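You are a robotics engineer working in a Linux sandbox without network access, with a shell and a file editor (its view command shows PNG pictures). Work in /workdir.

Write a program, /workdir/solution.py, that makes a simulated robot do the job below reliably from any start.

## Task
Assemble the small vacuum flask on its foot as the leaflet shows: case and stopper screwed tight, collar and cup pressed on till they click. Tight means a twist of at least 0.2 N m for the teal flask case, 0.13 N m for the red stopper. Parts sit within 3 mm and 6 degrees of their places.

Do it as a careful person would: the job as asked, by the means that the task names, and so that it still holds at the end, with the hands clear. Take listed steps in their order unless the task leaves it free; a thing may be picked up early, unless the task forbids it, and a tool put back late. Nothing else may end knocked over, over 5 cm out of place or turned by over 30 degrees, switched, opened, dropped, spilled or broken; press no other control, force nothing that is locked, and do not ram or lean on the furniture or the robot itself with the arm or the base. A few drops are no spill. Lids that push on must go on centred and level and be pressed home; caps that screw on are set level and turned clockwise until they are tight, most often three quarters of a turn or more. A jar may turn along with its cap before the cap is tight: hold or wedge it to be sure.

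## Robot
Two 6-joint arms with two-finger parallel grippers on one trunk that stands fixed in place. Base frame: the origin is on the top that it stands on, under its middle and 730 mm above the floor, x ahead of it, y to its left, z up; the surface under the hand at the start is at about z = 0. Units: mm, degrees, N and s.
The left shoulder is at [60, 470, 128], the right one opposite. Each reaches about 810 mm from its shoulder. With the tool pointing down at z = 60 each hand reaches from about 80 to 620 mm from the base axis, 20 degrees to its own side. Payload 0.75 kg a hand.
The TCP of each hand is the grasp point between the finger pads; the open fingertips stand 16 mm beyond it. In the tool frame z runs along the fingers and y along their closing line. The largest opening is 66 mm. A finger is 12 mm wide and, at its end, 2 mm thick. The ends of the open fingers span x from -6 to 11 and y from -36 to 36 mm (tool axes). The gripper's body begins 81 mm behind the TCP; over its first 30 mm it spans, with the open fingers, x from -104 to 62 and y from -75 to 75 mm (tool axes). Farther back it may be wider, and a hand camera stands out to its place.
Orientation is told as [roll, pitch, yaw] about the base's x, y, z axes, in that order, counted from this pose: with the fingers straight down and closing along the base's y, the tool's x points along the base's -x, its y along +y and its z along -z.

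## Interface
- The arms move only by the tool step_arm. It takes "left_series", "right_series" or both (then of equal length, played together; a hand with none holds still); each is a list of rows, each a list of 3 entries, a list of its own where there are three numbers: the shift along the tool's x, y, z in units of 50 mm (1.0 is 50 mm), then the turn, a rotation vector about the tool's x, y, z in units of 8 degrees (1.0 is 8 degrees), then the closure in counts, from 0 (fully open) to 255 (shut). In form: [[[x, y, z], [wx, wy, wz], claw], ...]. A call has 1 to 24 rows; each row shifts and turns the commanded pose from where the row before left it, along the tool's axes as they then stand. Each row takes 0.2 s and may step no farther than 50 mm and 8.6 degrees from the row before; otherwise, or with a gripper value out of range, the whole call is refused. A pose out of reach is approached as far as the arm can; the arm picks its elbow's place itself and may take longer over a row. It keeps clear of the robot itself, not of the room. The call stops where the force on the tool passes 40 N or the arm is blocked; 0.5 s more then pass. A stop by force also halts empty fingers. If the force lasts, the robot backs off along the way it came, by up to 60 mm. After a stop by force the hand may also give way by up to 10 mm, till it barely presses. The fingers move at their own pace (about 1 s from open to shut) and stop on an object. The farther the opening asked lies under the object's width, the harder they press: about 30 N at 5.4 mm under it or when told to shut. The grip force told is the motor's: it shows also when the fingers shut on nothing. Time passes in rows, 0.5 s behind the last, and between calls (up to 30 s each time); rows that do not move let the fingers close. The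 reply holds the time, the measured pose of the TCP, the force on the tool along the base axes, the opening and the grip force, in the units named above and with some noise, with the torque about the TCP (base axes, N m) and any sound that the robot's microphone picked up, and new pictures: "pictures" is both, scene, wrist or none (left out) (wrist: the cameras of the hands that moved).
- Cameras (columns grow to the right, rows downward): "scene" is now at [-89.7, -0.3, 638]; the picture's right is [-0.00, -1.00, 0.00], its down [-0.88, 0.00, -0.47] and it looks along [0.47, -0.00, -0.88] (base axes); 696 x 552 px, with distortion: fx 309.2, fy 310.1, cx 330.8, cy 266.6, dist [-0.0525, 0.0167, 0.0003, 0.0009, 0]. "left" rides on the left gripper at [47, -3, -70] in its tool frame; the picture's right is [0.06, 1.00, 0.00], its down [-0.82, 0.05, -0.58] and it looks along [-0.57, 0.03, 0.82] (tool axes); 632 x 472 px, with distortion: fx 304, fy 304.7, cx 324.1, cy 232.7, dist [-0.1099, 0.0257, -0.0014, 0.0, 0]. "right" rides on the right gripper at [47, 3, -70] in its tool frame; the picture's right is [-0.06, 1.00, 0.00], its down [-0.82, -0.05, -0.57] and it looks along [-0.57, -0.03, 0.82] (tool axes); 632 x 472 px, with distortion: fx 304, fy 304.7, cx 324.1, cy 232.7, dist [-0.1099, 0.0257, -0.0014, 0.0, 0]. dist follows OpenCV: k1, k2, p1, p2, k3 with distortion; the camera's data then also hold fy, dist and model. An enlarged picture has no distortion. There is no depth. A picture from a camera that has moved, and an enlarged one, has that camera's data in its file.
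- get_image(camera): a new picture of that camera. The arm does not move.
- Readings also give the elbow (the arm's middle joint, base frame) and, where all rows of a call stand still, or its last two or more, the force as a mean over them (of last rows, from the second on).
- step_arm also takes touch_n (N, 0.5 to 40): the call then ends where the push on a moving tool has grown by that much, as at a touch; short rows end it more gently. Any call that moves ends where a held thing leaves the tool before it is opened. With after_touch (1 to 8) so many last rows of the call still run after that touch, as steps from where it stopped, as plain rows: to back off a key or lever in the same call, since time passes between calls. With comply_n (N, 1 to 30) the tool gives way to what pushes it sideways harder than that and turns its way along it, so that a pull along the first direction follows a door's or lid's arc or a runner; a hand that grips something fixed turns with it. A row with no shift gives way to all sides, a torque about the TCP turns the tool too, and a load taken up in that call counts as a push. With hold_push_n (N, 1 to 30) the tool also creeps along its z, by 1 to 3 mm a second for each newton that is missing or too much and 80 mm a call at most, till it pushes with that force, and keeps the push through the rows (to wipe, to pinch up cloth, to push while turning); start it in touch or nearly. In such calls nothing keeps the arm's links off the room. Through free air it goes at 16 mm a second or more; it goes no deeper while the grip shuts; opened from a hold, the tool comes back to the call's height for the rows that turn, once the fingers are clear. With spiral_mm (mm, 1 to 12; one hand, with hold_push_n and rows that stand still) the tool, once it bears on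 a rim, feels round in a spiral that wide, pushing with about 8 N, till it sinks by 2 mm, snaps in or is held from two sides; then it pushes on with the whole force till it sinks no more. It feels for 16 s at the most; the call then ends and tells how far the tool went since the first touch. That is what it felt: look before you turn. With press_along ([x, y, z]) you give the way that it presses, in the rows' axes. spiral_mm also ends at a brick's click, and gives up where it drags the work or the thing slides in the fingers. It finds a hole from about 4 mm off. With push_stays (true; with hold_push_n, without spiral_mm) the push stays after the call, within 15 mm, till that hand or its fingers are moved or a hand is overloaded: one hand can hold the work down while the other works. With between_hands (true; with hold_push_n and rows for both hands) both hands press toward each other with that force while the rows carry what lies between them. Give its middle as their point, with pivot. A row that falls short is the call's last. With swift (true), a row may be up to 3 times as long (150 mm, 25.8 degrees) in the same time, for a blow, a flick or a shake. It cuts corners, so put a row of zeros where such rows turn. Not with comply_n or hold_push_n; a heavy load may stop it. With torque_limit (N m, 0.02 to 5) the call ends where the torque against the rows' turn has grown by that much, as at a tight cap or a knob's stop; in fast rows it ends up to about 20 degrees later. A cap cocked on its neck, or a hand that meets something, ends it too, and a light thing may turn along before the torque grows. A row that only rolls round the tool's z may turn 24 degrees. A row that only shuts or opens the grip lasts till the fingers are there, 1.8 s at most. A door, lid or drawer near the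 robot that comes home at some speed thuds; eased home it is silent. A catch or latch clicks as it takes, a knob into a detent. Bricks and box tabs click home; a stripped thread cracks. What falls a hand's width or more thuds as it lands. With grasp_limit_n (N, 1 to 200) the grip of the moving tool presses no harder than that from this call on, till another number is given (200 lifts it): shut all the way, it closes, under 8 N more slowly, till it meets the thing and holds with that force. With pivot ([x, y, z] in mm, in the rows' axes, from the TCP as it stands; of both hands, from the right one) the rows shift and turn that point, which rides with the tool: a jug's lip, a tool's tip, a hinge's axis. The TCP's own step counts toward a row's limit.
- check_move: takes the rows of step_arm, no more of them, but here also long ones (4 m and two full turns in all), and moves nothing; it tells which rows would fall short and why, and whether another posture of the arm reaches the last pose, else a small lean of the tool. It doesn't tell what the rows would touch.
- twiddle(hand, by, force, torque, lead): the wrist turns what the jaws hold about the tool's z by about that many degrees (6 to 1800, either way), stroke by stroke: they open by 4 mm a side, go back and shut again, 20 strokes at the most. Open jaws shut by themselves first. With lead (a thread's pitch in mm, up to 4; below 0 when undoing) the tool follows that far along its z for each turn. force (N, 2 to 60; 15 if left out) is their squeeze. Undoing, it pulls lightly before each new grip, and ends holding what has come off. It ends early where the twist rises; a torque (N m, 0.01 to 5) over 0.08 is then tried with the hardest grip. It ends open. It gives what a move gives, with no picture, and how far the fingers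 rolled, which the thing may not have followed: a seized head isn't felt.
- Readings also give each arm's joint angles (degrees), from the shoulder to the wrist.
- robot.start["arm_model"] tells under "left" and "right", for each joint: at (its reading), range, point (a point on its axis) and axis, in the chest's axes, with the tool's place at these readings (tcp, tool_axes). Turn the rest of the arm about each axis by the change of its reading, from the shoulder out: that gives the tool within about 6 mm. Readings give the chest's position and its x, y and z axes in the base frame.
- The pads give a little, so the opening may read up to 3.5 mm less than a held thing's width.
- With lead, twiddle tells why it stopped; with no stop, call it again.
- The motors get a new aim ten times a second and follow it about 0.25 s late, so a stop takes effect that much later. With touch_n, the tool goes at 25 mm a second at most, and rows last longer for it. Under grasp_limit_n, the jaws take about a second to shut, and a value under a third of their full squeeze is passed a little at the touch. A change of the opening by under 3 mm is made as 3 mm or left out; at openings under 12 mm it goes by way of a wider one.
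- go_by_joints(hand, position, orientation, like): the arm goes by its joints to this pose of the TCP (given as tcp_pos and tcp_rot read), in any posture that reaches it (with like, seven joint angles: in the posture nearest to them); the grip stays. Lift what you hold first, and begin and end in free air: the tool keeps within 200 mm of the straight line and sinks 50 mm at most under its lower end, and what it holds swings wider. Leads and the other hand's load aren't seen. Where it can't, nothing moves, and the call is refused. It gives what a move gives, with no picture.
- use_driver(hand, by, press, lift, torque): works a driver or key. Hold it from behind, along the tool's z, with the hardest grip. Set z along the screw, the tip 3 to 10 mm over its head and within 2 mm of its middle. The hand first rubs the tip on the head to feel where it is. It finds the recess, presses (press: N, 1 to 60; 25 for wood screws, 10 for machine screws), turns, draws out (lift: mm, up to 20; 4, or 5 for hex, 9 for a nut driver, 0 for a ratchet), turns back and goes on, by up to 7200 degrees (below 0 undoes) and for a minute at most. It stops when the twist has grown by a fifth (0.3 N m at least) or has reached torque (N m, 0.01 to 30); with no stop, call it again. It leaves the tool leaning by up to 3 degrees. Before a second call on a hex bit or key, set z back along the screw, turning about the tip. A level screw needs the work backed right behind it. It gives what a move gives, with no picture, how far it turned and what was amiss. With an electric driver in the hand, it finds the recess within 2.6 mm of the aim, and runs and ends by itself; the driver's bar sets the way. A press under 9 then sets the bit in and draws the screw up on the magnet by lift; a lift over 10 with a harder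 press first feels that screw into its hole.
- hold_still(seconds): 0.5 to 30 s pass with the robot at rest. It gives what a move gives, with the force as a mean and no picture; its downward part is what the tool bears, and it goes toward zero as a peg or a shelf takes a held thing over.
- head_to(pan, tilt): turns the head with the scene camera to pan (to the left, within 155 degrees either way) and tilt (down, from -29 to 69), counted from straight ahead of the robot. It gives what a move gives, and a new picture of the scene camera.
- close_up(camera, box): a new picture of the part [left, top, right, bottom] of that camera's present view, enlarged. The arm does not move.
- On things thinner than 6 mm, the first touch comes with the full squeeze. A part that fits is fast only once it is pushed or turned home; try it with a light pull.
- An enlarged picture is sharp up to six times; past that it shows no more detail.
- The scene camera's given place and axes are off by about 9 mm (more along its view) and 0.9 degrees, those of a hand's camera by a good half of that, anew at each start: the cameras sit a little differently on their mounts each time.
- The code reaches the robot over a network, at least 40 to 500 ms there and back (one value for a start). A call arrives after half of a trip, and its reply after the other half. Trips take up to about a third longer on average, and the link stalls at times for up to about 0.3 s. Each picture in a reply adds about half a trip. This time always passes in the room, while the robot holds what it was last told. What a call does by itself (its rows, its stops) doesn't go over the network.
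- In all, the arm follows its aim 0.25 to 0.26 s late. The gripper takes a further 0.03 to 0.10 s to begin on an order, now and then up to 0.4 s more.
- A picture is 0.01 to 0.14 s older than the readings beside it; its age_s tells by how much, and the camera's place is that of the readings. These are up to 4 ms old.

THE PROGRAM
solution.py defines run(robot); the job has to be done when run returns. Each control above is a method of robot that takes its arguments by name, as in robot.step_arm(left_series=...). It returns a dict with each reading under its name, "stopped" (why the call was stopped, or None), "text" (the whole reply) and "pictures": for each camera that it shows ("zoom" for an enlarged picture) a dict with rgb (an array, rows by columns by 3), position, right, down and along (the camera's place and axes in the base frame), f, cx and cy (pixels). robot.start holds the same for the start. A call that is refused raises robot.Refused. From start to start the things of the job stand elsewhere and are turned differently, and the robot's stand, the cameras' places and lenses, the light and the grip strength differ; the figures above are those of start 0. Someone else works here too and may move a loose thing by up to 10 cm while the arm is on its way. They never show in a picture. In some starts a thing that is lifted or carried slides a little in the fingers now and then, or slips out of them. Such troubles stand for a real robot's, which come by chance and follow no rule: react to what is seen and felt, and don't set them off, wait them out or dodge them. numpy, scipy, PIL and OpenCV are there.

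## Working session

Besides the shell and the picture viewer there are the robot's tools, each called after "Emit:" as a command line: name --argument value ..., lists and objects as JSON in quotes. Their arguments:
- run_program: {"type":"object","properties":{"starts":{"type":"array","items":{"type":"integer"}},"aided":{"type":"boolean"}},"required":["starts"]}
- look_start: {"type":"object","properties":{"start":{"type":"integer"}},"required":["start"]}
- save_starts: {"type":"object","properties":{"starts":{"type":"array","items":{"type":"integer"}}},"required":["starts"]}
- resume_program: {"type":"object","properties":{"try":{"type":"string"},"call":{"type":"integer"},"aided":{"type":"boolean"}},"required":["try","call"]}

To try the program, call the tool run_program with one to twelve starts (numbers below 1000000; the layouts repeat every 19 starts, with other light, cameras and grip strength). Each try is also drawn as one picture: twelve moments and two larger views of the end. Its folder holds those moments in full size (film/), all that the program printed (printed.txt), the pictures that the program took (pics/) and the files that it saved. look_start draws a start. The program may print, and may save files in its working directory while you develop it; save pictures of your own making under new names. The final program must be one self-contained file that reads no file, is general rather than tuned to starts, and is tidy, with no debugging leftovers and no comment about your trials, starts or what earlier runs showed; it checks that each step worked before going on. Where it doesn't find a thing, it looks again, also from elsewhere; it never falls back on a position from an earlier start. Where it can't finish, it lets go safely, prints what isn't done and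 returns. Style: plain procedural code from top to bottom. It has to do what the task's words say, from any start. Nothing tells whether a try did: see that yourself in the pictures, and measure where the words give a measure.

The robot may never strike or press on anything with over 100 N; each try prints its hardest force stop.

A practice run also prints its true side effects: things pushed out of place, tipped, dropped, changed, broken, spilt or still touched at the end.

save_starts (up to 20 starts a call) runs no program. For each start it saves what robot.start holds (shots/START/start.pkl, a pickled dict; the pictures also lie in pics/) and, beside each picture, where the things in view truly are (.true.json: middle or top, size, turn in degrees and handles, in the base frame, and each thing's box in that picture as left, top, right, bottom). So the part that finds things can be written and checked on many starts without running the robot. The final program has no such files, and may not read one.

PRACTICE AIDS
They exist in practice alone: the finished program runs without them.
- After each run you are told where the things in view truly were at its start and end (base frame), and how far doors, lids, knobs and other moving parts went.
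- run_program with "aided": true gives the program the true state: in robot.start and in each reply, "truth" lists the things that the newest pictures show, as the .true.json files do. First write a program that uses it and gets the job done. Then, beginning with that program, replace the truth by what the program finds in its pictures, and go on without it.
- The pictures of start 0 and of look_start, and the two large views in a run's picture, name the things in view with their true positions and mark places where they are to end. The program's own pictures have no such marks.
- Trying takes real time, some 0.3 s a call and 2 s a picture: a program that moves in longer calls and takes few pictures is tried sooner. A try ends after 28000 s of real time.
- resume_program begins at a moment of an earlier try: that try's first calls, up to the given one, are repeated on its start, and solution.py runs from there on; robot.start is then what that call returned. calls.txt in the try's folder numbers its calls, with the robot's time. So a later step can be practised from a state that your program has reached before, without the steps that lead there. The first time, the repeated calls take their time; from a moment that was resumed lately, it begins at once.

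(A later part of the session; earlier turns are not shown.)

View /workdir/runs/077_start151/film.png

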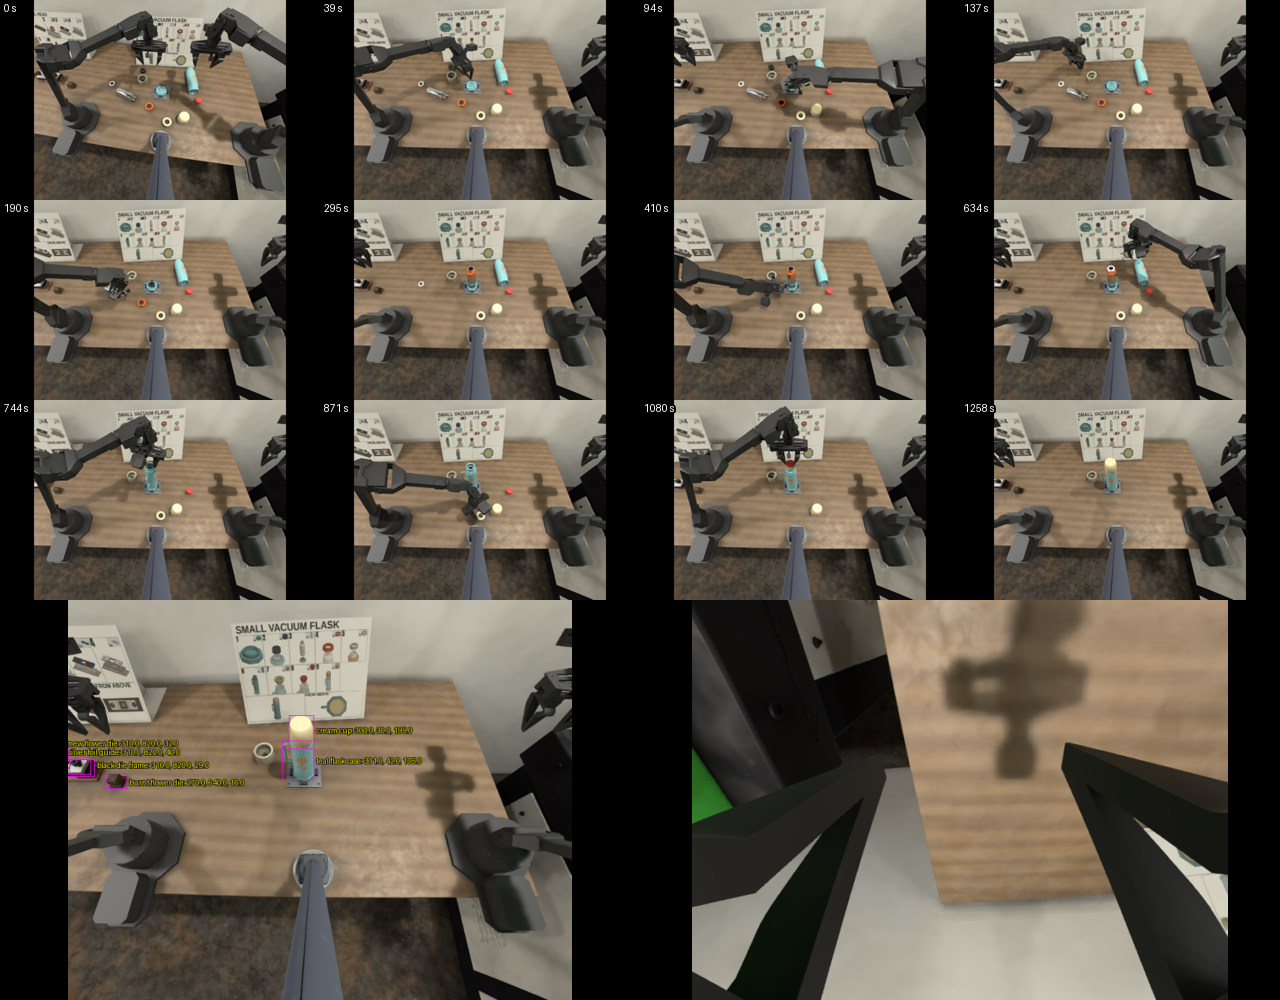

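```bash
cd /workdir && sed -n 620,1180p solution.py
```

```text
    slide = slope.mean(0) @ root
    warp = (normals[:, None] @ (slope @ root - slide))[:, 0]
    _, spread, ways = np.linalg.svd(warp / np.sqrt(len(points)), full_matrices=False)
    counts = [min(7, int(s * 1.2 + 0.5)) for s in spread[:2]]
    grids = [np.arange(-n, n + 1) * 2.5 / s for n, s in zip(counts, spread)]
    drift = slide @ slide.T + np.eye(2)
    reach = int(min(110, 3.5 * np.sqrt(drift.diagonal().max())))
    shifts = np.mgrid[-reach:reach + 1, -reach:reach + 1][::-1].transpose(1, 2, 0)
    unlikely = (shifts @ inv(drift) * shifts).sum(-1)
    first, second = np.pad(picture["ridges"].transpose(2, 0, 1), [(0, 0)] + [(reach, reach)] * 2)
    every = slice(None, None, max(1, len(points) // 120))
    best = -np.inf, pixels
    for amounts in product(*grids):
        trial = nudged(pose, root @ (amounts @ ways[:2]))
        moved, normals, _ = drawn(picture, trial, points, tangents)
        moved += pixels.mean(0) - moved.mean(0)
        corners = np.clip(moved[every].round(), 0, picture["size"] - 1)
        score = np.zeros(unlikely.shape, np.float32)
        for (u, v), (a, b) in zip(corners.astype(int), normals[every].tolist()):
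            window = slice(v, v + 2 * reach + 1), slice(u, u + 2 * reach + 1)
            score += (a * a - b * b) * first[window] + 2 * a * b * second[window]
        score = score / len(corners) - 0.004 * (unlikely + np.dot(amounts, amounts))
        if score.max() > best[0]:
            best = score.max(), moved + shifts.reshape(-1, 2)[score.argmax()]
    step = np.zeros(6)
    for _ in range(3):
        pixels, _, slope = drawn(picture, nudged(pose, step), points, tangents)
        slope = slope.reshape(-1, 6)
        wanted = slope.T @ ((best[1] - pixels).ravel() + slope @ step)
        step = np.linalg.solve(slope.T @ slope + 4 * len(points) * inv(cover) / 10, wanted)
    return step


def match(job, picture, name):
    """Fit a thing's outline to a picture. Gives the share of it that met edges, among others."""
    viewer = picture["viewer"]
    pose, slope = relation(job, viewer, name)
    sight = inv(pose)[:3, 3]
    shape_doubt = np.diag([0.1, 0.1, 0.1, 0.05, 0.05, 0.05]) ** 2
    size_doubt = 0.7 if name in SOFT and job.parent[name] in HANDS else 0.1
    shape_doubt[:3, :3] += np.outer(sight, sight) * (size_doubt / RADIUS.get(name, 20)) ** 2
    before = slope @ job.cover @ slope.T + shape_doubt
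    fit = SimpleNamespace(slope=slope, shape_doubt=shape_doubt, step=np.zeros(6),
                          share=0.0, count=0, surprise=0.0, pose=where(job, name))
    poses = {other: where(job, other) for other in (*HANDS, *job.pose)}
    for reach in (None, 4, 3, 3, 2, 2):
        if reach in (None, 4):
            poses[name] = poses[viewer] @ nudged(pose, fit.step)
            points, tangents = visible_edges(job, viewer, name, poses)
            inside = in_picture(picture, nudged(pose, fit.step), points)
            points, tangents = points[inside], tangents[inside]
            if len(points) < 20:
                return fit
        if reach is None:
            fit.step = rough_step(picture, pose, points, tangents, before)
            continue
        pixels, normals, by_step = drawn(picture, nudged(pose, fit.step), points, tangents)
        rows = (normals[:, None] @ by_step)[:, 0]
        offset, found = nearest_edges(picture, pixels, normals, reach)
        offset += rows @ fit.step
        for _ in range(4):
            miss = offset - rows @ fit.step
            weight = found / (1 + (miss / (0.25 * reach)) ** 2) * 100 / len(points)
            fit.weight, fit.pull = rows.T @ (rows * weight[:, None]), rows.T @ (weight * offset)
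            fit.step = np.linalg.solve(fit.weight + inv(before), fit.pull)
    fit.share, fit.count = np.mean(found & (abs(miss) < 1)), len(points)
    fit.surprise = np.sqrt(fit.step @ inv(before) @ fit.step)
    fit.pose = poses[viewer] @ nudged(pose, fit.step)
    return fit


def measure(job, picture, name):
    """Take a good match of a thing into the estimate; the better, the more it may surprise."""
    fit = match(job, picture, name)
    spare = fit.share - LEAST_SHARE.get(name, 0.5)
    good = spare >= 0 and fit.surprise < 3.5 + spare * min(12, fit.count / 6)
    if good:
        absorb(job, fit)
    return good


def likely_slides(job, picture, part):
    """The few poses, slid and swung between the pads, in which a held part meets most edges."""
    viewer, size = picture["viewer"], picture["size"]
    view, ridges = inv(job.pose[viewer]), cv2.GaussianBlur(picture["ridges"], (0, 0), 1.5)
    shifts = np.mgrid[-12:12:33j, 0:1, -12:12:33j].reshape(3, -1).T

    def best_shift(swing, skew):
        sideways = np.cross(job.pose[part][:3, 2], (0, 1, 0))
        pose = frame(PAD / 2, (0, swing, 0)) @ frame(turn=skew * sideways)
        pose = pose @ frame(-PAD / 2) @ job.pose[part]
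        poses = {job.parent[part]: np.eye(4), viewer: job.pose[viewer], part: pose}
        points, tangents = visible_edges(job, viewer, part, poses)
        every = slice(None, None, max(1, len(points) // 100))
        a, b = drawn(picture, view @ pose, points[every], tangents[every])[1].T
        pixels = project(picture, apply(view, apply(pose, points[every]) + shifts[:, None]))
        u, v = np.clip(pixels.round(), 0, size - 1).astype(int).transpose(2, 0, 1)
        score = (ridges[v, u] * np.c_[a * a - b * b, 2 * a * b]).sum((1, 2)) / max(1, len(a))
        return score.max(), frame(shifts[score.argmax()]) @ pose

    swings, chosen = range(-76, 77, 2) if part in LONG else range(-39, 40, 3), []
    for swing in sorted(swings, key=lambda swing: -best_shift(swing, 0)[0]):
        if len(chosen) < 3 and all(abs(swing - other) > 3 for other in chosen):
            chosen.append(swing)
    return [max((best_shift(swing, skew) for skew in np.arange(-6, 7, 1.5)),
                key=lambda entry: entry[0])[1] for swing in chosen]


def track(job, picture, name, doubt, guesses=()):
    """Measure a thing that may have shifted, if a shift explains the picture clearly better."""
    unmoved = match(job, picture, name)
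    best = 4, job
    for guess in (job.pose[name], *guesses):
        trial = imagined(job)
        trial.pose[name] = guess
        loosen(trial, name, doubt)
        fit = match(trial, picture, name)
        gain = (fit.share - max(unmoved.share, 0.3)) * fit.count
        if gain > best[0] + 8:
            best = gain, trial
    found = measure(best[1], picture, name)
    if found:
        vars(job).update(vars(best[1]))
    return found


# ---------------------------------------------------------------- finding things on the table

# Colours as ranges of log(red / green), log(blue / green) and log(green), less the table's.
COLOUR = {
    "case": [(-2, -0.25), (-1, 1), (-1, 2)],
    "foot": [(-2, -0.25), (-1, 1), (-1, 2)],
    "stand": [(-0.25, -0.05), (-0.2, 0.16), (-1.5, 1)],
    "cup": [(-0.27, -0.04), (-0.3, 0.35), (-0.7, 2)],
    "liner": [(-2, -0.06), (-1, 1), (-2, 2)],
    "collar": [(-0.27, -0.04), (-0.3, 0.3), (-0.3, 2)],
    "seal": [(-0.27, -0.05), (0.07, 0.4), (-0.2, 2)],
    "cushion": [(-0.3, -0.06), (0.05, 0.4), (-3, -0.05)],
    "ring": [(0.15, 3), (-3, -0.15), (-2, 2)],
    "stopper": [(0.2, 3), (-0.15, 1), (-2, 2)],
}
WORK_AREA = np.array([(-70, -560), (560, 560)])

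# The corners of the leaflet on its prop, with a margin, from the middle of its lower edge.
LEAFLET = np.array([(x, y, z) for y in (-218, 218) for x, z in ((-4, 0), (200, 0), (96, 265))])


def table_grid(spacing):
    (x0, y0), (x1, y1) = WORK_AREA
    return np.mgrid[x0:x1:spacing, y0:y1:spacing, 0:1].reshape(3, -1).T.astype(float)


def sample(job, picture, values, points):
    """A map's values where these points of the room lie in the picture, 0.4 outside it."""
    local = apply(inv(where(job, picture["viewer"])), points)
    pixels = project(picture, local).reshape(-1, 2).round().astype(int)
    kept = np.clip(pixels, 0, np.array(values.shape[1::-1]) - 1)
    found = values[kept[:, 1], kept[:, 0]].astype(np.float32)
    found[(kept != pixels).any(1)] = 0.4
    return found.reshape(points.shape[:-1] + values.shape[2:])


def tints(job, picture):
    """Each pixel's colour relative to the table's."""
    red, green, blue = np.log(cv2.GaussianBlur(picture["rgb"], (0, 0), 1) + np.float32(6)).T
    tint = np.array([red - green, blue - green, green]).T
    spots = table_grid(15)
    spots = spots[in_picture(picture, inv(where(job, picture["viewer"])), spots)]
    table = sample(job, picture, tint, spots)
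    return tint - np.median(table[table[:, 0] >= np.median(table[:, 0])], axis=0)


@lru_cache(maxsize=None)
def solid_points(name):
    """Points spread through a round thing's material."""
    section = np.array(PROFILE[name], np.float32)
    step = max(2, HEIGHT[name] / 16)
    inside = [(r, z) for r in np.arange(1, RADIUS[name] * (0.8 if name == "liner" else 1), 1.5)
              for z in np.arange(step / 2, HEIGHT[name], step)
              if cv2.pointPolygonTest(section, (r, z), False) > 0]
    r, z = np.array(inside)[np.linspace(0, len(inside) - 1, 90).astype(int)].T
    turn = 2.4 * np.arange(len(r))
    return np.c_[r * np.cos(turn), r * np.sin(turn), z]


@lru_cache(maxsize=None)
def hull_points(name):
    turn = np.linspace(0, 2 * np.pi, 16, endpoint=False)
    return np.array([(r * np.cos(t), r * np.sin(t), z) for r, z in PROFILE[name] for t in turn])


def blot(job, picture, mask, points):
    """Mark the convex area that these points of the room cover in the picture."""
    local = apply(inv(where(job, picture["viewer"])), points)
    local = local[local[:, 2] > 0.3 * norm(local, axis=1)]
    if len(local) > 2:
        cv2.fillConvexPoly(mask, cv2.convexHull(project(picture, local).astype(np.int32)), 1)


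def find_leaflet(job, picture):
    """The leaflet's lower edge is where the wood ends along a line of its length."""
    pale = tints(job, picture)[..., 0] < -0.08
    along = np.linspace(-205, 205, 21)
    inside = np.array([(x, y, 0) for x in (4, 12) for y in along])
    outside = np.array([(-5, y, 0) for y in along] + [(5, y, 0) for y in (-230, -220, 220, 230)])
    places = np.mgrid[330:640:3, -300:300:10, 0:1].reshape(3, -1).T
    best = 0.4, job.leaflet
    for turn in np.arange(-12, 13, 1.5):
        pose = frame(turn=(0, 0, turn))
        within, around = (sample(job, picture, pale, places[:, None] + apply(pose, points)).mean(1)
                          for points in (inside, outside))
        if (within - around).max() > best[0]:
            best = (within - around).max(), frame(places[(within - around).argmax()]) @ pose
    job.leaflet = best[1]


def on_table(name, tilt):
    """The pose of a thing that touches the table over the origin, its axis tilted so far."""
    if name == "foot":
        return np.eye(4)
    pose = frame(turn=(0, tilt, 0)) @ frame((0, 0, -HEIGHT[name] / 2))
    if name == "case":
        pose = spun(pose, PROPPED)
    return lifted(pose, -apply(pose, hull_points(name))[:, 2].min())


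def of_colour(tint, name):
    low, high = np.array(COLOUR[name]).T
    return ((tint > low) & (tint < high)).all(-1)


def likely_poses(job, picture, coloured, name, rest):
    """The few poses in which a thing best fills a patch of its colour."""
    inside = apply(rest, solid_points(name))
    hull = apply(rest, hull_points(name))
    ways = np.array([(np.cos(t), np.sin(t), 0) for t in np.arange(20) * np.pi / 10])
    high = hull[:, 2].max()
    outside = hull[(hull @ ways.T).argmax(0)] * [1, 1, 0] + ways * (high / 2 + 4) + [0, 0, high / 2]
    places = table_grid(4)
    near = inside[norm(inside[:, :2], axis=1).argsort()[:40:4]]
    places = places[sample(job, picture, coloured, places[:, None] + near).mean(1) > 0.45]
    scored = []
    for turn in [0] if abs(rest[2, 2]) > 0.99 else range(0, 360, 10):
        pose = frame(turn=(0, 0, turn))
        within, around = (sample(job, picture, coloured, places[:, None] + apply(pose, points))
                          for points in (inside, outside))
        score = within.mean(1) - 0.5 * around.mean(1)
        scored += [(score[i], frame(places[i]) @ pose @ rest) for i in score.argsort()[-60:]]
    chosen = []
    for score, pose in sorted(scored, key=lambda entry: -entry[0]):
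        if score > 0.4 and len(chosen) < 5 and not any(
                norm(middle(name, pose) - middle(name, other)) < 20
                and angle(pose[:3, 2], other[:3, 2]) < 25 for other in chosen):
            chosen.append(pose)
    return chosen


def overlap(picture, view, coloured, name, pose):
    """How well the patch that a thing would fill in this pose agrees with its colour, up to 1."""
    rings = apply(pose, hull_points(name)).reshape(-1, 16, 3)
    if name == "liner":
        # Its sides mirror the table, and only a strip along its top shows as grey.
        spokes = rings - rings.mean(1, keepdims=True)
        rings = rings - 0.3 * spokes + norm(spokes, axis=2, keepdims=True) * [0, 0, 0.36]
    pixels = project(picture, apply(view, rings))
    low = np.clip(pixels.min((0, 1)) - 12, 0, picture["size"] - 1).astype(int)
    high = np.clip(pixels.max((0, 1)) + 12, 1, picture["size"]).astype(int)
    window = coloured[low[1]:high[1], low[0]:high[0]]
    patch = np.zeros(window.shape, np.uint8)
    corners = [np.roll(pixels - low, shift, (0, 1)) for shift in ((0, 0), (0, 1), (1, 1), (1, 0))]
    for facet in (8 * np.stack(corners, 2)).astype(np.int32).reshape(-1, 4, 2):
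        cv2.fillConvexPoly(patch, facet, 1, shift=3)
    hits = patch[window == 1].sum()
    return hits / ((window == 1).sum() + patch[window == 0].sum() + 0.1 * (patch.sum() - hits) + 1)


def best_overlap(job, picture, coloured, name, pose):
    """Shift and turn a thing on the table till it covers its colour best."""
    view, about = inv(where(job, picture["viewer"])), frame(middle(name, pose))
    turning = 0 if abs(pose[2, 2]) > 0.99 else 150 / HEIGHT[name]

    def moved(step):
        return about @ frame((*step[:2], 0), (0, 0, step[2] * turning)) @ inv(about) @ pose

    best = minimize(lambda step: -overlap(picture, view, coloured, name, moved(step)), np.zeros(3),
                    method="Nelder-Mead",
                    options=dict(initial_simplex=5 * np.eye(4, 3, -1), xatol=0.7, fatol=0.02))
    return -best.fun, moved(best.x)


def find(job, picture, coloured, name, tilts):
    """Search a whole picture for a thing by colour and outline, and note where it is.

    A place counts for less where it was looked for in vain, or far from where it last was;
    the more so while it may only be hidden there.
    """
    best, last = (0, None), last_place(job, name)
    for tilt in tilts:
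        for pose in likely_poses(job, picture, coloured, name, on_table(name, tilt)):
            score, pose = best_overlap(job, picture, coloured, name, pose)
            place = middle(name, pose)
            score -= 0.05 * sum(norm(place - other) < 25 for other in job.vacant) ** 2
            if last is not None:
                too_far = max(0, norm((place - last)[:2]) - 120)
                score -= too_far / (200 if name in job.pose else 2000)
            trial = imagined(job)
            shift, turn = (1.2, 1) if name == "liner" else (3, 1 if name == "foot" else 6)
            put(trial, name, None, pose, [shift, shift, 0.1, 0.1, 0.1, turn])
            fit = match(trial, picture, name)
            believable = fit.share > max(LEAST_SHARE.get(name, 0.55), 1.15 - score)
            score += fit.share * (0.3 if name == "liner" else 1)
            if name in job.upset and abs(pose[2, 2]) < 0.1:
                score += 0.08 * pose[:3, 2] @ job.upset[name]
            if believable and score > best[0]:
                loosen(trial, name, [100, 100, 0, 0, 0, 0])
                absorb(trial, fit)
                best = score, trial
    if best[1] is not None:
        vars(job).update(vars(best[1]))
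    return best[1] is not None


def find_handle(job, picture, span=180):
    """Turn the case about its axis till its handle covers what is teal beside its body."""
    pose, teal = match(job, picture, "case").pose, of_colour(tints(job, picture), "case")
    eye = (inv(pose) @ where(job, picture["viewer"]))[:3, 3]
    line, _ = straight_edges(zip(HANDLE, HANDLE[1:]), 2)
    tube = (line[:, None] + 3.4 * np.r_[np.eye(3), -np.eye(3)]).reshape(-1, 3)
    best = 5, 0
    for turn in np.arange(-span, span, 0.5):
        points = apply(frame(turn=(0, 0, turn)), tube)
        beside = ~behind_round([(0, 0), (32, 0), (32, 150), (24, 177), (0, 177)],
                               2 * points - eye, eye)
        score = (sample(job, picture, teal, apply(pose, points)) - 0.72) @ beside
        best = max(best, (score - min(1.5 * abs(turn), 15), turn))
    spin(job, "case", best[1])


def search(job, picture, names):
    """Find these things in a picture, the large ones first."""
    tint = tints(job, picture)
    taken = np.zeros(tint.shape[:2], np.uint8)
    if job.leaflet is not None:
        blot(job, picture, taken, apply(job.leaflet, LEAFLET))
    for start, end, radius in TRUNK:
        blot(job, picture, taken, np.array([
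            np.add(point, (radius * np.cos(t), radius * np.sin(t), 0))
            for point in (start, end) for t in range(19)]))
    for name in sorted(COLOUR, key=lambda name: name in names):
        if name in names:
            coloured = np.where(taken, np.float32(0.3), of_colour(tint, name))
            if name in job.upset or not find(job, picture, coloured, name, RESTS[name][:1]):
                find(job, picture, coloured, name, RESTS[name])
            if name == "case" and name in job.pose:
                find_handle(job, picture)
        if name in job.pose:
            shape = hull_points(name)
            if name == "foot":
                shape = np.r_[shape, box_corners(PLATE[0])]
                for box in NEXT_DOOR:
                    blot(job, picture, taken, apply(where(job, name), box_corners(box)))
            blot(job, picture, taken, apply(where(job, name), shape))


# ---------------------------------------------------------------- moving

def require(condition, trouble):
    """Break off the present attempt where something has not worked."""
    if not condition:
        raise RuntimeError(trouble)


def act(job, control, **arguments):
    """Call one of the robot's controls, take in its readings and see that nothing was lost."""
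    reply = getattr(job.robot, control)(**arguments)
    take_readings(job, reply)
    heard = reply.get("heard") or ""
    job.clicks += heard.count("snap") - heard.count("pop")
    for hand in HANDS:
        part = load_of(job, hand)
        shut = job.opening[hand] < (job.held_width - 5 if job.held_width > 15 else 1)
        if part and (shut or "left the tool" in str(reply["stopped"])):
            lose(job, part)
            job.aim[hand] = None
            raise RuntimeError(f"the {part} slipped out of the fingers")
    return reply


def photograph(job, hand):
    still = {hand + "_series": [[[0, 0, 0], [0, 0, 0], job.claw[hand]]]}
    reply = act(job, "step_arm", pictures="wrist", **still)
    return prepared(reply["pictures"][hand], hand + " camera")


def enlarged(job, camera, box):
    return job.robot.close_up(camera=camera, box=[int(edge) for edge in box])["pictures"]["zoom"]


def joint_lag(hand, joints):
    """How far the joints sag from their aim, and how far friction holds them to either side."""
    loads = joint_loads(hand, joints)
    return (loads * [0, 0.63, 0.35, 0.5, 0.5, 0],
            np.array([0.13, 0.05, 0.05, 0.2, 0.22, 0.22]) + abs(loads) * [0, 0.42, 0.33, 0, 0, 0])


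def take_aim(job, hand):
    """Give the arm a known aim again, just where it stands; fold it if the elbow swung through."""
    joints = job.joints[hand] - joint_lag(hand, job.joints[hand])[0]
    if job.reply[hand + "_joint angles"][3] < angle(JOINT_STEP[2], (0, 0, 1)):
        joints[1:3] = -15, 100
    tool = link_poses(hand, joints)[6]
    with warnings.catch_warnings():
        warnings.simplefilter("ignore")
        turn = Rotation.from_matrix((tool @ inv(DOWN))[:3, :3]).as_euler("xyz", degrees=True)
    with suppress(job.robot.Refused):
        act(job, "go_by_joints", hand=hand, position=tool[:3, 3].tolist(),
            orientation=turn.tolist(), like=np.insert(joints, 2, 0).tolist())
        job.aim[hand] = tool


def send_rows(job, hand, steps, **options):
    """Send shifts and turns of the aim."""
    for first in range(0, len(steps), 24):
        chunk = steps[first:first + 24]
        rows = [[(step[:3] / 50).tolist(), (step[3:] / 8).tolist(), job.claw[hand]]
                for step in chunk]
        reply = act(job, "step_arm", **{hand + "_series": rows}, **options)
        feeling = "hold_push_n" in options or "torque_limit" in options
        if reply["stopped"] or feeling:
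            job.aim[hand] = None
        require(feeling or not reply["stopped"], f"the {hand} arm was stopped: {reply['stopped']}")
        if job.aim[hand] is not None:
            for step in chunk:
                job.aim[hand] = nudged(job.aim[hand], step)


def follow(job, hand, path):
    """Lead the joints through these readings, aiming off by their sag and friction."""
    joints = job.joints[hand]
    sag, friction = joint_lag(hand, joints)
    aim = job.aim[hand]
    if aim is None:
        aim = link_poses(hand, joints - sag)[6]
    ahead = joints_for(hand, aim) - joints + sag
    pull = np.clip(ahead / friction, -1, 1)
    rest = ahead - pull * friction
    steps = []
    for target in path:
        pull = np.clip(pull + (target - joints) / 0.15, -1, 1)
        rest = rest * np.exp(-norm(target - joints) / 40)
        joints = target
        sag, friction = joint_lag(hand, joints)
        new_aim = link_poses(hand, joints - sag + pull * friction + rest)[6]
        whole = gap(aim, new_aim)
        count = int(max(norm(whole[:3]) / 40, norm(whole[3:]) / 8.3)) + 1
        between = [nudged(aim, whole * k / count) for k in range(count + 1)]
        steps += [gap(a, b) for a, b in zip(between, between[1:])]
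        aim = new_aim
    send_rows(job, hand, steps)


def slide_to(job, hand, goal, pace=10):
    """Move the tool in a straight line, by so many mm a row."""
    start = where(job, hand)
    whole = gap(start, goal)
    count = int(max(norm(whole[:3]) / pace, norm(whole[3:]) / 6)) + 1
    follow(job, hand, [reading_for(job, hand, nudged(start, whole * (k + 1) / count))
                       for k in range(count)])


def settle(job, hand, goal, point=(0, 0, 0), within=1.5):
    """Bring the tool to a pose, till a point that rides with it is there, or till it bears."""
    for _ in range(6):
        slide_to(job, hand, goal)
        miss = apply(goal, point) - apply(where(job, hand), point)
        if norm(miss) < within or miss[2] < 0 and push(job, hand) > 7:
            break


def centre(job, hand, point, target, within):
    """Bring a point of the tool over a target by the wrist alone, whose joints stick least."""
    for _ in range(12):
        joints, place = job.joints[hand], apply(where(job, hand), point)
        miss = (target - place)[:2]
        wrist = np.eye(6)[3:]
        slope = [apply(tool_at(job, hand, joints + turn), point) - place for turn in wrist]
        slope = np.array(slope)[:, :2]
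        turns = slope @ np.linalg.solve(slope.T @ slope + np.eye(2), miss)
        if norm(turns @ slope) < 0.92 * within or bears(job, hand):
            break
        follow(job, hand, [joints + turns @ wrist])


def push(job, hand):
    """How hard the tool is pushed upward."""
    return job.reply[hand + "_ft_force"][2]


def bears(job, hand):
    """Whether the force on the tool is more than the joints' friction can feign."""
    return push(job, hand) > 9 or norm(job.reply[hand + "_ft_force"]) > 14


def sink(job, hand, depth):
    """Move straight down from where the tool is, so that no joint turns back."""
    slide_to(job, hand, lifted(where(job, hand), -depth), 6)


def descend(job, hand, point, target, within, guided=-np.inf):
    """Lower a point of the tool onto a target, or till it bears.

    It is kept over the target down to the height from which something else guides it.
    """

    def height():
        return apply(where(job, hand), point)[2]

    stalls = 0
    for _ in range(30):
        if height() < target[2] + 0.7 or stalls == 2 or bears(job, hand):
            break
        if not stalls and height() > guided:
            centre(job, hand, point, target, within)
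        before, left = height(), height() - target[2]
        sink(job, hand, np.clip(left / 4, np.clip(left, 1.5, 3), 12))
        stalls = stalls + 1 if before - height() < 1 and push(job, hand) > 2.5 else 0


def close_in(job, hand, tool):
    """Bring the open fingers exactly to a pose. The last way is downward, so no joint sticks."""
    target = apply(tool, PAD)
    for _ in range(3):
        settle(job, hand, lifted(tool, 4.5), PAD, 2.5)
        descend(job, hand, PAD, target, 1.2)
        centre(job, hand, PAD, target, 1)
        if apply(where(job, hand), PAD)[2] > target[2] - 3.5:
            break
    if push(job, hand) > 5:
        # Fingertips that rest on something would not close freely.
        take_aim(job, hand)
        slide_to(job, hand, lifted(where(job, hand), 1.5))
        centre(job, hand, PAD, target, 1.5)


def joint_path(hand, start, goal, pace):
    """Evenly spaced joint readings from one posture to another."""
    tools = [link_poses(hand, joints)[6] for joints in np.linspace(start, goal, 7)]
    steps = [gap(a, b) for a, b in zip(tools, tools[1:])]
    count = int(6 * max(max(norm(s[:3]) / pace, norm(s[3:]) / 7.5) for s in steps)) + 1
    return list(np.linspace(start, goal, count + 1)[1:])


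def set_jaws(job, hand, opening, **options):
    job.claw[hand] = int(np.clip(255 * (1 - opening / 66), 0, 255))
    send_rows(job, hand, [np.zeros(6)] * 2, **options)


# ---------------------------------------------------------------- keeping clear

@lru_cache(maxsize=None)
def hand_points(opening):
```

```bash
cd /workdir && sed -n 1180,1700p solution.py
```

```text
def hand_points(opening):
    """Points on the gripper's faces in the tool frame, and which are on the fingers' ends."""
    sections = np.vstack([np.linspace(a, b, 3, endpoint=False) for a, b in zip(FINGER, FINGER[1:])])
    points = [(x, side * (opening / 2 + y), z) for z, x0, x1, thick in sections
              for x in (x0, (x0 + x1) / 2, x1) for y in (0, thick) for side in (-1, 1)]
    for low, high in PALM:
        grid = product(*(np.linspace(a, b, int((b - a) / 22) + 2) for a, b in zip(low, high)))
        points += [point for point in grid if ((point == low) | (point == high)).any()]
    return np.array(points), np.array(points)[:, 2] > -60


def cylinder(start, end, radius):
    axis = np.subtract(end, start)
    pose = frame(start)
    pose[:3, :3] = Rotation.align_vectors([axis], [(0, 0, 1)])[0].as_matrix()
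    return inv(pose), radius, norm(axis)


def other_hand(hand):
    return HANDS[hand == "left"]


def surroundings(job, hand, touched=()):
    """What a hand has to keep clear of, mostly as cylinders; its finger ends may meet `touched`."""
    other = other_hand(hand)
    elbow, wrist = (link[:3, 3] for link in link_poses(other, job.joints[other])[2:4])
    solids = [(*cylinder(*piece), np.inf, False) for piece in (*TRUNK, (elbow, wrist, 45))]
    blocks = [(inv(where(job, other)), hand_boxes(job.opening[other]))]
    load = np.zeros((0, 3))
    for name in PROFILE:
        if name in job.pose and job.parent[name] == hand:
            load = apply(job.pose[name], np.r_[hull_points(name), solid_points(name)])
        elif name in job.pose:
            pose = where(job, name)
            solids.append((inv(pose), RADIUS[name], HEIGHT[name], np.inf, name in touched))
            if name == "foot":
                solids.append((inv(pose), 46, 15, np.inf, False))
                blocks.append((inv(pose), np.r_[PLATE[:1], NEXT_DOOR]))
            if name == "case":
                top = middle(name, pose)[2] + (47 if abs(pose[2, 2]) > 0.9 else 25)
                solids.append((inv(pose @ frame((0, 0, 52))), 53, 80, top, name in touched))
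    into, radius, length, top, allowed = map(np.array, zip(*solids))
    return SimpleNamespace(into=into, radius=radius[:, None], length=length[:, None],
                           top=top[:, None], allowed=allowed, blocks=blocks, load=load,
                           leaflet=job.leaflet, opening=round(job.opening[hand]))


def clearance(hand, joints, room):
    """The least distance of an arm and its load from the surroundings."""
    links = link_poses(hand, joints)
    local, ends = hand_points(room.opening)
    forearm = apply(links[2], [(x, 0, 0) for x in range(0, 301, 50)])
    points = np.r_[apply(links[6], np.r_[local, room.load]), forearm]
    ends = np.r_[ends, np.ones(len(room.load), bool), np.zeros(len(forearm), bool)]
    x, y, z = (room.into[:, :3, :3] @ points.T + room.into[:, :3, 3:]).transpose(1, 0, 2)
    beside = np.sqrt(x * x + y * y) - room.radius
    beyond = abs(z - room.length / 2) - room.length / 2
    away = np.maximum(np.maximum(beside, beyond), points[:, 2] - room.top)
    away[np.ix_(room.allowed, ends)] = np.inf
    away = np.minimum(away.min(0), points[:, 2] + 2 * ends)
    for into, boxes in room.blocks:
        local = apply(into, points).T
        outside = np.maximum(boxes[:, 0, :, None] - local, local - boxes[:, 1, :, None])
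        away = np.minimum(away, outside.max(1).min(0))
    if room.leaflet is not None:
        x, y, z = apply(inv(room.leaflet), points).T
        _, half, high = LEAFLET.max(0)
        away = np.minimum(away, np.max([0.34 * z - 0.94 * x, abs(y) - half, z - high], 0))
    away[-len(forearm):] -= 35
    return away.min()


def awkwardness(job, hand, tool, room, least=3):
    """How unfit a pose of the tool is: near to things or joint limits. Infinite if impossible."""
    joints = joints_for(hand, tool)
    if (joints < JOINT_LOW - 5).any() or (joints > JOINT_HIGH + 5).any():
        return np.inf
    reading = reading_for(job, hand, tool)
    spare = np.minimum(reading - JOINT_LOW, JOINT_HIGH - reading)
    if spare.min() < 0:
        return np.inf
    free = clearance(hand, joints, room)
    if free < least:
        return np.inf
    return (3 * np.exp(-free / 8) + np.exp(-spare / [3, 5, 10, 10, 12, 8]).sum()
            + (abs(joints[3]) + abs(joints[5])) / 600)


def travel(job, hand, tool):
    """Bring the tool to a pose through free air, by a short way that is clear."""
    if job.aim[hand] is None:
        take_aim(job, hand)
    room = surroundings(job, hand)
    stations = [job.joints[hand], reading_for(job, hand, tool)]
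    for pose, up, back in product((where(job, hand), tool), (50, 120, 200, 280), (0, 100, 200)):
        home = (SHOULDER[hand] + [100, 0, 0] - pose[:3, 3]) * [1, 1, 0]
        joints = reading_for(job, hand, frame(home / norm(home) * back + [0, 0, up]) @ pose)
        stations.append(np.clip(joints, JOINT_LOW, JOINT_HIGH))
    places = np.array([link_poses(hand, joints)[6][:3, 3] for joints in stations])

    def free(joints):
        return clearance(hand, joints + joint_errors(hand, joints, job.errors[hand]), room)

    at_ends = np.array([free(joints) for joints in stations[:2]])

    def toll(a, b):
        """What a leg costs beyond its length, for passing nearer to things than is wanted."""
        lack = 0
        for joints in joint_path(hand, stations[a], stations[b], 30):
            from_ends = norm(link_poses(hand, joints)[6][:3, 3] - places[:2], axis=1)
            lack = max(lack, min(30, *(at_ends - 3 + 0.15 * from_ends)) - free(joints))
            if lack > 10:
                return np.inf
        return 60 * lack

    costs, checked = norm(places[:, None] - places, axis=2) + 30, set()
    while True:
        lengths, onward = dijkstra(costs, indices=1, return_predecessors=True)
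        require(lengths[0] < np.inf, f"no way is clear for the {hand} arm")
        legs = [(0, onward[0])]
        while legs[-1][1] != 1:
            legs.append((legs[-1][1], onward[legs[-1][1]]))
        if checked.issuperset(legs):
            break
        for a, b in set(legs) - checked:
            costs[b, a] += toll(a, b)
        checked.update(legs)
    follow(job, hand, [joints for a, b in legs
                       for joints in joint_path(hand, stations[a], stations[b], 35)])


def park(job, hand):
    """Raise a hand in front of its own shoulder, out of the scene camera's way."""
    tool = frame((250, SHOULDER[hand][1], 280)) @ DOWN
    if norm(gap(where(job, hand), tool)) > 15:
        travel(job, hand, tool)


# ---------------------------------------------------------------- choosing grasps

# Where a part may be taken, best first: the height of the pads on it, the lowest that the
# fingertips may reach, the width between the pads, and how far beside the axis they close.
# The seal would squash, so it is taken by its wall.
HOLDS = {"cushion": [(15, 12, 40, 0)], "ring": [(6, 2, 51, 0)],
         "seal": [(9.5, 3.5, 9, 14.5), (9.5, 3.5, 9, -14.5)],
         "collar": [(19, 12.5, 49, 0)], "stopper": [(22, 14.5, 37, 0)], "cup": [(33, 18, 59, 0)],
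         "liner": [(105, 0, 47, 0), (116, 0, 47, 0), (88, 0, 47, 0), (141, 130, 29.5, 0)],
         "case": [(142, 0, 59, 0), (171, 161.5, 45, 0)]}
SQUEEZE = {"cushion": 4, "liner": 25, "ring": 10, "seal": 10, "case": 200, "collar": 15,
           "stopper": 15, "cup": 15}
# The heights at which a part is taken across its whole width, just to shift it or turn it over.
WAISTS = {"cushion": (6, 13), "liner": (40, 70, 105), "ring": (3, 7), "case": (35, 142),
          "collar": (14, 18), "stopper": (17, 23), "cup": (20, 33)}
ON_EDGE = (70, 75, 80, 90)
TURNS = np.arange(0, 360, 10)


def new_grasp(part, point, tilt, beyond, **rest):
    """A grasp with the fingertips so far beyond a point of the part; its tool is in that frame."""
    tool = frame(point) @ leaning(tilt) @ frame((0, 0, beyond) - PAD)
    return SimpleNamespace(part=part, tool=tool, tilt=tilt, **rest)


def placing_grasps(part):
    """The grasps with which a part can be put into its seat."""
    tilts = (10, 0, 20, -20, 30, -30, 40, -40, 50, -50)
    if part == "seal":
        # The more the finger inside it leans, the farther its tip is from the liner's rim.
        tilts = (30, -30, 20, -20, 10, 0)
    if part in LONG:
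        tilts = (-70, -50, -60, -80, -90, -100, -30, 0, 60, 70, 80, 90)
    for (rank, hold), tight, tilt in product(enumerate(HOLDS[part]), (0, 1), tilts):
        height, lowest, width, beside = hold
        drop, lean = np.cos(np.radians(tilt)), abs(np.sin(np.radians(tilt)))
        beyond = min(6 if tight else 14, (height - lowest - 5 * lean) / max(drop, 0.1))
        cost = abs(tilt - tilts[0]) / (25 if part == "cup" else 60) + 0.7 * rank + 1.5 * tight
        if part == "seal":
            cost = tilts.index(tilt) / 3 + 1.5 * tight
        yield new_grasp(part, (0, beside, height), tilt, beyond, width=width,
                        opening=min(66, round(width) + (10 if tight else 18)),
                        back=90 if part in LONG else HEIGHT[part] - lowest + 35, cost=cost)


def shifting_grasps(part):
    """Grasps from any side, for a part that has to be laid out anew."""
    if part == "seal":
        yield from placing_grasps(part)
        for beside, lean in product((-16, 16), range(-35, 36, 5)):
            yield new_grasp(part, (0, beside, 0), 180 + lean, 5.5, width=5, opening=26, back=42,
                            cost=abs(lean) / 10)
        return
    width = 2 * RADIUS[part]
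    for height, beyond, tilt in product(WAISTS[part], (10, 5, 2), range(-180, 180, 5)):
        yield new_grasp(part, (0, 0, height), tilt, beyond, width=width, cost=3 / beyond,
                        opening=min(66, round(width) + 16), back=35 + width / 2 + beyond)


def on_stack(job, part, pose):
    return norm((pose - seat_of(job, part))[:2, 3]) < 15 and pose[2, 3] > 12


def rise(job, part, pose):
    """How far a part has to be lifted from a pose to be free."""
    if on_stack(job, part, pose):
        return max(10, seat_of(job, part)[2, 3] + SEAT[part][3] + 15 - pose[2, 3])
    return 35


def room_at(job, hand, part, pose):
    """The surroundings of an empty hand that works on a part in this pose."""
    trial = imagined(job)
    put(trial, part, None, pose, np.zeros(6))
    stack = ["foot", *stacked(job)] if on_stack(job, part, pose) else []
    return surroundings(trial, hand, [part, *stack])


def free_turns(job, part):
    """The turns about its axis that a part may take. The handle counts till much has failed."""
    return TURNS[:1] if part == "case" and len(job.failed) < 7 else TURNS


def best_turn(job, hand, pose, turns, grip, room, back, up):
    """The least awkward turn of a grip about a part's axis, with room to draw back and to lift."""
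    best = np.inf, None
    for turn in turns:
        tool = spun(pose, turn) @ grip
        cost = 4 * abs(tool[2, 1]) if tool[2, 3] > 100 or tool[2, 2] < -0.3 else np.inf
        if cost < best[0]:
            cost += awkwardness(job, hand, tool, room) / 2
        if cost < best[0]:
            cost += sum(awkwardness(job, hand, other, room)
                        for other in (backed(hand, tool, back), lifted(tool, up))) / 2
        if cost < best[0]:
            best = cost, turn
    return best


def ways_to_reach(job, part, grasps, up, hands=HANDS):
    """Those of the grasps that reach a part where it rests, with hand and turn; the best first."""
    pose, ways = where(job, part), []
    rooms = {hand: room_at(job, hand, part, pose) for hand in hands}
    alike = TURNS.reshape(-1, len(free_turns(job, part)))
    for grasp, hand, turns in product(grasps, hands, alike):
        rooms[hand].opening = grasp.opening
        cost, turn = best_turn(job, hand, pose, turns, grasp.tool, rooms[hand], grasp.back, up)
        if turn is not None:
            failures = [other for other in job.failed if other and other.part == part
                        and other.hand == hand and abs(other.tilt - grasp.tilt) < 15]
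            cost += 0.3 * len(failures) ** 2
            ways.append(SimpleNamespace(**dict(vars(grasp), hand=hand, turn=turn,
                                               cost=grasp.cost + cost)))
    return sorted(ways, key=lambda grasp: grasp.cost)


def best_way(job, part, ways, goal):
    """The one of these grasps by which a part is best set down at the goal, if any."""
    rooms = {hand: room_at(job, hand, part, goal) for hand in HANDS}
    best, up = (np.inf, None), rise(job, part, goal)
    for grasp in ways:
        if grasp.cost < best[0]:
            rooms[grasp.hand].opening = grasp.opening
            cost, _ = best_turn(job, grasp.hand, goal, grasp.turn + free_turns(job, part),
                                grasp.tool, rooms[grasp.hand], 45, up)
            if grasp.cost + cost < best[0]:
                best = grasp.cost + cost, grasp
    return best[1]


def way_to_seat(job, part):
    """The best grasp that takes a part from where it rests straight to its seat, if any."""
    pose = where(job, part)
    if part in LONG or tilt_of(pose) < 30:
        ways = ways_to_reach(job, part, placing_grasps(part), rise(job, part, pose))
        return best_way(job, part, ways, seat_of(job, part))
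    return None


def tool_for(job, grasp):
    return spun(where(job, grasp.part), grasp.turn) @ grasp.tool


def way_to_drag(job, grasp):
    """Where to drag a long part that only the fingertips of a rolled hand can reach, if at all."""
    hand, part, tool = grasp.hand, grasp.part, tool_for(job, grasp)
    if part not in LONG or abs(tool[2, 1]) < 0.5:
        return None
    trial, best = imagined(job), (grasp.cost - 2, None)
    put(trial, part, hand, inv(tool) @ where(job, part), np.zeros(6))
    room = surroundings(trial, hand)
    room.opening = grasp.opening
    for heading in np.radians(range(0, 360, 20)):
        for length in range(20, 181, 20):
            shift = frame((length * np.cos(heading), length * np.sin(heading), 0))
            if awkwardness(job, hand, lifted(shift @ tool, 16), room, 15) == np.inf:
                break
            put(trial, part, None, shift @ where(job, part), np.zeros(6))
            after = length % 60 == 0 and way_to_seat(trial, part)
            if after and after.cost + length / 200 < best[0]:
                best = after.cost + length / 200, trial.pose[part]
    return best[1]


def way_to_topple(job, part):
    """A pose of the fingertips before the top face of a flat part that stands on edge, if any."""
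    if part not in FLAT or abs(tilt_of(where(job, part)) - 90) > 15:
        return None
    grasps = [new_grasp(part, (-0.6 * side * RADIUS[part], 0, HEIGHT[part] + 12), side * tilt, 0,
                        opening=12, back=45, cost=abs(tilt - 75) / 30)
              for side in (-1, 1) for tilt in (90, 75, 60, 45)]
    return next(iter(ways_to_reach(job, part, grasps, 30)), None)


def spare_places(job, hand, part, tilt):
    """Poses in which a part can be set down with room around it, those in easy reach first."""
    others = [apply(where(job, name), solid_points(name))
              for name in PROFILE if name in job.pose and name != part]
    others = np.vstack(others + [apply(where(job, "foot"), box_corners(PLATE[0]))])
    spots = sorted(product(range(160, 401, 40), range(-440, 441, 40), [0]),
                   key=lambda spot: norm(np.subtract(spot, (300, SHOULDER[hand][1] / 2, 0))))
    rest, points = on_table(part, tilt), solid_points(part)
    for spot, turn in product(spots, range(0, 360, 45) if tilt or part == "case" else [0]):
        pose = frame(spot, (0, 0, turn)) @ rest
        if norm(apply(pose, points)[:, None, :2] - others[:, :2], axis=2).min() > 45:
            yield pose


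def clears_table(grasp, pose):
    """Whether the hand stays over the table when it holds a part in this pose."""
    points, ends = hand_points(grasp.opening)
    return any((apply(spun(pose, turn) @ grasp.tool, points)[:, 2] + 2 * ends).min() > 3
               for turn in (0, 90, 180, 270))


def way_to_table(job, part):
    """A grasp and a pose on the table that bring a part nearer to its seat, if any.

    What lies upside down can't be righted in one go: it is first set on its edge.
    """
    pose, usual = where(job, part), RESTS[part][:2 if part == "case" else 1]
    ways = ways_to_reach(job, part, shifting_grasps(part), rise(job, part, pose))
    for tilt in (*usual, *(tilt for tilt in ON_EDGE if tilt < tilt_of(pose) - 30), tilt_of(pose)):
        rest = lifted(on_table(part, tilt), -1)
        fitting = [grasp for grasp in ways if clears_table(grasp, rest)][:20]
        if not fitting:
            continue
        for place in islice(spare_places(job, ways[0].hand, part, tilt), 40):
            grasp = best_way(job, part, fitting, place)
            trial = imagined(job)
            put(trial, part, None, place, np.zeros(6))
            if grasp and (tilt not in usual or way_to_seat(trial, part)):
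                return grasp, place
    return None, None


def from_above(job, part, depth, opening, tilts):
    """A grasp down a part's axis, with the fingertips this far below its top."""
    grasps = [new_grasp(part, (-PAD[0], 0, HEIGHT[part] - depth), tilt, 0, opening=opening, back=45,
                        cost=abs(tilt) / max(tilts)) for tilt in tilts]
    ways = ways_to_reach(job, part, grasps, 0)
    require(ways, f"neither hand reaches the {part} from above")
    return ways[0]


def from_beside(job, hand, part, height):
    """A grasp that holds a part of the stack and leaves the room above it to the other hand."""
    grasps = [new_grasp(part, (0, 0, height), tilt, 8, opening=66, back=55,
                        cost=abs(tilt + 90) / 30) for tilt in (-100, -90, -80, -70)]
    ways = ways_to_reach(job, part, grasps, 0, [hand])
    require(ways, f"the {hand} hand does not reach the {part} from beside")
    return ways[0]


# ---------------------------------------------------------------- looking

def aim_head(job):
    """Turn the scene camera to the table, and divide its view of the work area in four."""
    picture = act(job, "head_to", pan=0, tilt=63)["pictures"]["scene"]
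    put(job, "scene camera", None, camera_pose(picture), [7, 7, 10, 1, 1, 1])
    job.lens["scene"] = picture
    pixels = project(picture, apply(inv(camera_pose(picture)), table_grid(40)))
    pixels = np.clip(pixels, 0, np.array(picture["rgb"].shape[1::-1]) - 1)
    low, size = pixels.min(0), np.ptp(pixels, axis=0)
    job.tiles = [np.r_[low + size * corner, low + size * np.add(corner, 0.52)]
                 for corner in product((0, 0.48), repeat=2)]


def overview(job, focus=750):
    """One sharp picture of the work area, put together from enlarged parts."""
    tiles = [enlarged(job, "scene", box) for box in job.tiles]
    spans = [(np.array([(0, 0), tile["rgb"].shape[1::-1]]) - [tile["cx"], tile["cy"]]) / tile["f"]
             for tile in tiles]
    low, high = np.min(spans, (0, 1)) * focus, np.max(spans, (0, 1)) * focus
    width, height = (high - low).astype(int)
    rgb = np.zeros((height, width, 3), np.uint8)
    for tile in tiles:
        k = focus / tile["f"]
        shift = np.array([(k, 0, -low[0] - k * tile["cx"]), (0, k, -low[1] - k * tile["cy"])])
        cv2.warpAffine(tile["rgb"], shift, (width, height), rgb, borderMode=cv2.BORDER_TRANSPARENT)
    return prepared(dict(rgb=rgb, f=focus, cx=-low[0], cy=-low[1]), "scene camera")


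def look_closer(job, part):
    """A much enlarged picture of a part, from the head."""
    lens = job.lens["scene"]
    centre = project(lens, apply(inv(where(job, "scene camera")), middle(part, where(job, part))))
    centre = np.clip(centre, 80, np.array(lens["rgb"].shape[1::-1]) - 81)
    return prepared(enlarged(job, "scene", np.r_[centre - 80, centre + 80]), "scene camera")


def locate(job, picture):
    """Find the things whose place is not known or has changed."""
    wanted = [name for name in COLOUR if name not in job.pose]
    for part in PARTS:
        if part in job.pose and job.parent[part] is None:
            loosen(job, part, [2, 2, 0, 0, 0, 2])
            if not measure(job, picture, part):
                wanted.append(part)
    if wanted:
        find_leaflet(job, picture)
        search(job, picture, wanted)
    for part in wanted:
        if part in job.upset and part in job.pose:
            search(job, look_closer(job, part), [part])


def suppose_seated(job, picture, part):
    """Take a lost part to have dropped into its seat if its colour shows there."""
    inside = apply(lifted(seat_of(job, part), SEAT[part][2]), solid_points(part))
    if sample(job, picture, of_colour(tints(job, picture), part), inside).mean() > 0.5:
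        put_in_seat(job, part, SEAT[part][2])


def survey(job):
    """See from the head where the loose things are, and whether the stack still stands."""
    picture = overview(job)
    locate(job, picture)
    for part in PARTS[len(job.done):][:1]:
        if part in job.upset and part not in job.pose:
            suppose_seated(job, picture, part)
    stack = stacked(job)
    for part in stack:
        fast = part in job.done and "case" in job.done
        if fast or track(job, picture, part, [2, 2, 2, 2, 2, 0]) or seen_closely(job, part):
            break
        print(f"The {part} has left its place.")
        lose(job, part)
    if stacked(job) != stack:
        locate(job, picture)


def observe(job, hand, names):
    """Take a picture with a hand's camera and measure these things. Gives those it showed."""
    picture = photograph(job, hand)
    seen = []
    for name in names:
        if name == "foot":
            found = measure(job, picture, name)
        elif job.parent[name] == hand:
            slides = likely_slides(job, picture, name)
            found = track(job, picture, name, [1.5, 1, 1.5, 3, 3, 3], slides)
        elif job.parent[name] is None:
            # From the head, the two ends of the liner look much alike.
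            guesses = [end_for_end(name, job.pose[name])] if name == "liner" else []
            found = track(job, picture, name, [3, 3, 0.5, 1, 1, 2], guesses)
            if found and name == "case":
                find_handle(job, picture)
        else:
            found = track(job, picture, name, [0.7, 0.7, 0.5, 2, 2, 0])
        if found:
            seen.append(name)
    return seen


def viewing(point, tilt, heading, distance):
    """The pose of a tool whose camera sees the point between the fingers from this far."""
    back = frame((0.375 * distance - 47, 0, 70 - 0.927 * distance))
    return frame(point) @ leaning(tilt, heading) @ back


def views_of(job, hand, point, distance):
    """The poses from which a hand can view a point with room to spare, the easiest first."""
    room = surroundings(job, hand)
    tools = [viewing(point, tilt, heading, distance)
             for tilt in (20, -10, -35, -65) for heading in range(0, 360, 20)]
    costs = np.array([awkwardness(job, hand, tool, room, 30) for tool in tools])
    return [tools[i] for i in costs.argsort() if costs[i] < np.inf]


def seen_closely(job, name):
    """Whether a hand's camera shows a thing where it is believed to be."""
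    for hand in HANDS:
        for tool in views_of(job, hand, apply(where(job, name), (0, 0, HEIGHT[name])), 170)[:1]:
            travel(job, hand, tool)
            seen = observe(job, hand, [name])
            park(job, hand)
            if seen:
                return True
    return False


def hunt(job, name):
    """Search the table with the hands' cameras for a thing that the head does not see."""
    spots = list(product((400, 250, 80), (0, 200, -200, 400, -400)))
    if name in job.last:
        last = job.last[name][:2]
        spots = [last] + sorted(spots, key=lambda spot: norm(spot - last))
    for (x, y), far_side in product(spots, (False, True)):
        hand = HANDS[bool(y < 0) != far_side]
        for tool in views_of(job, hand, (x, y, 0), 380)[:1]:
            set_jaws(job, hand, 66)
            travel(job, hand, tool)
            search(job, photograph(job, hand), [name])
            park(job, hand)
        if name in job.pose:
            return
    job.failed += [None] * 5
    raise RuntimeError(f"the {name} is nowhere to be seen")


def find_fingers(job, hand):
    """Learn how the camera sits on a hand from where it sees the open fingers."""
```

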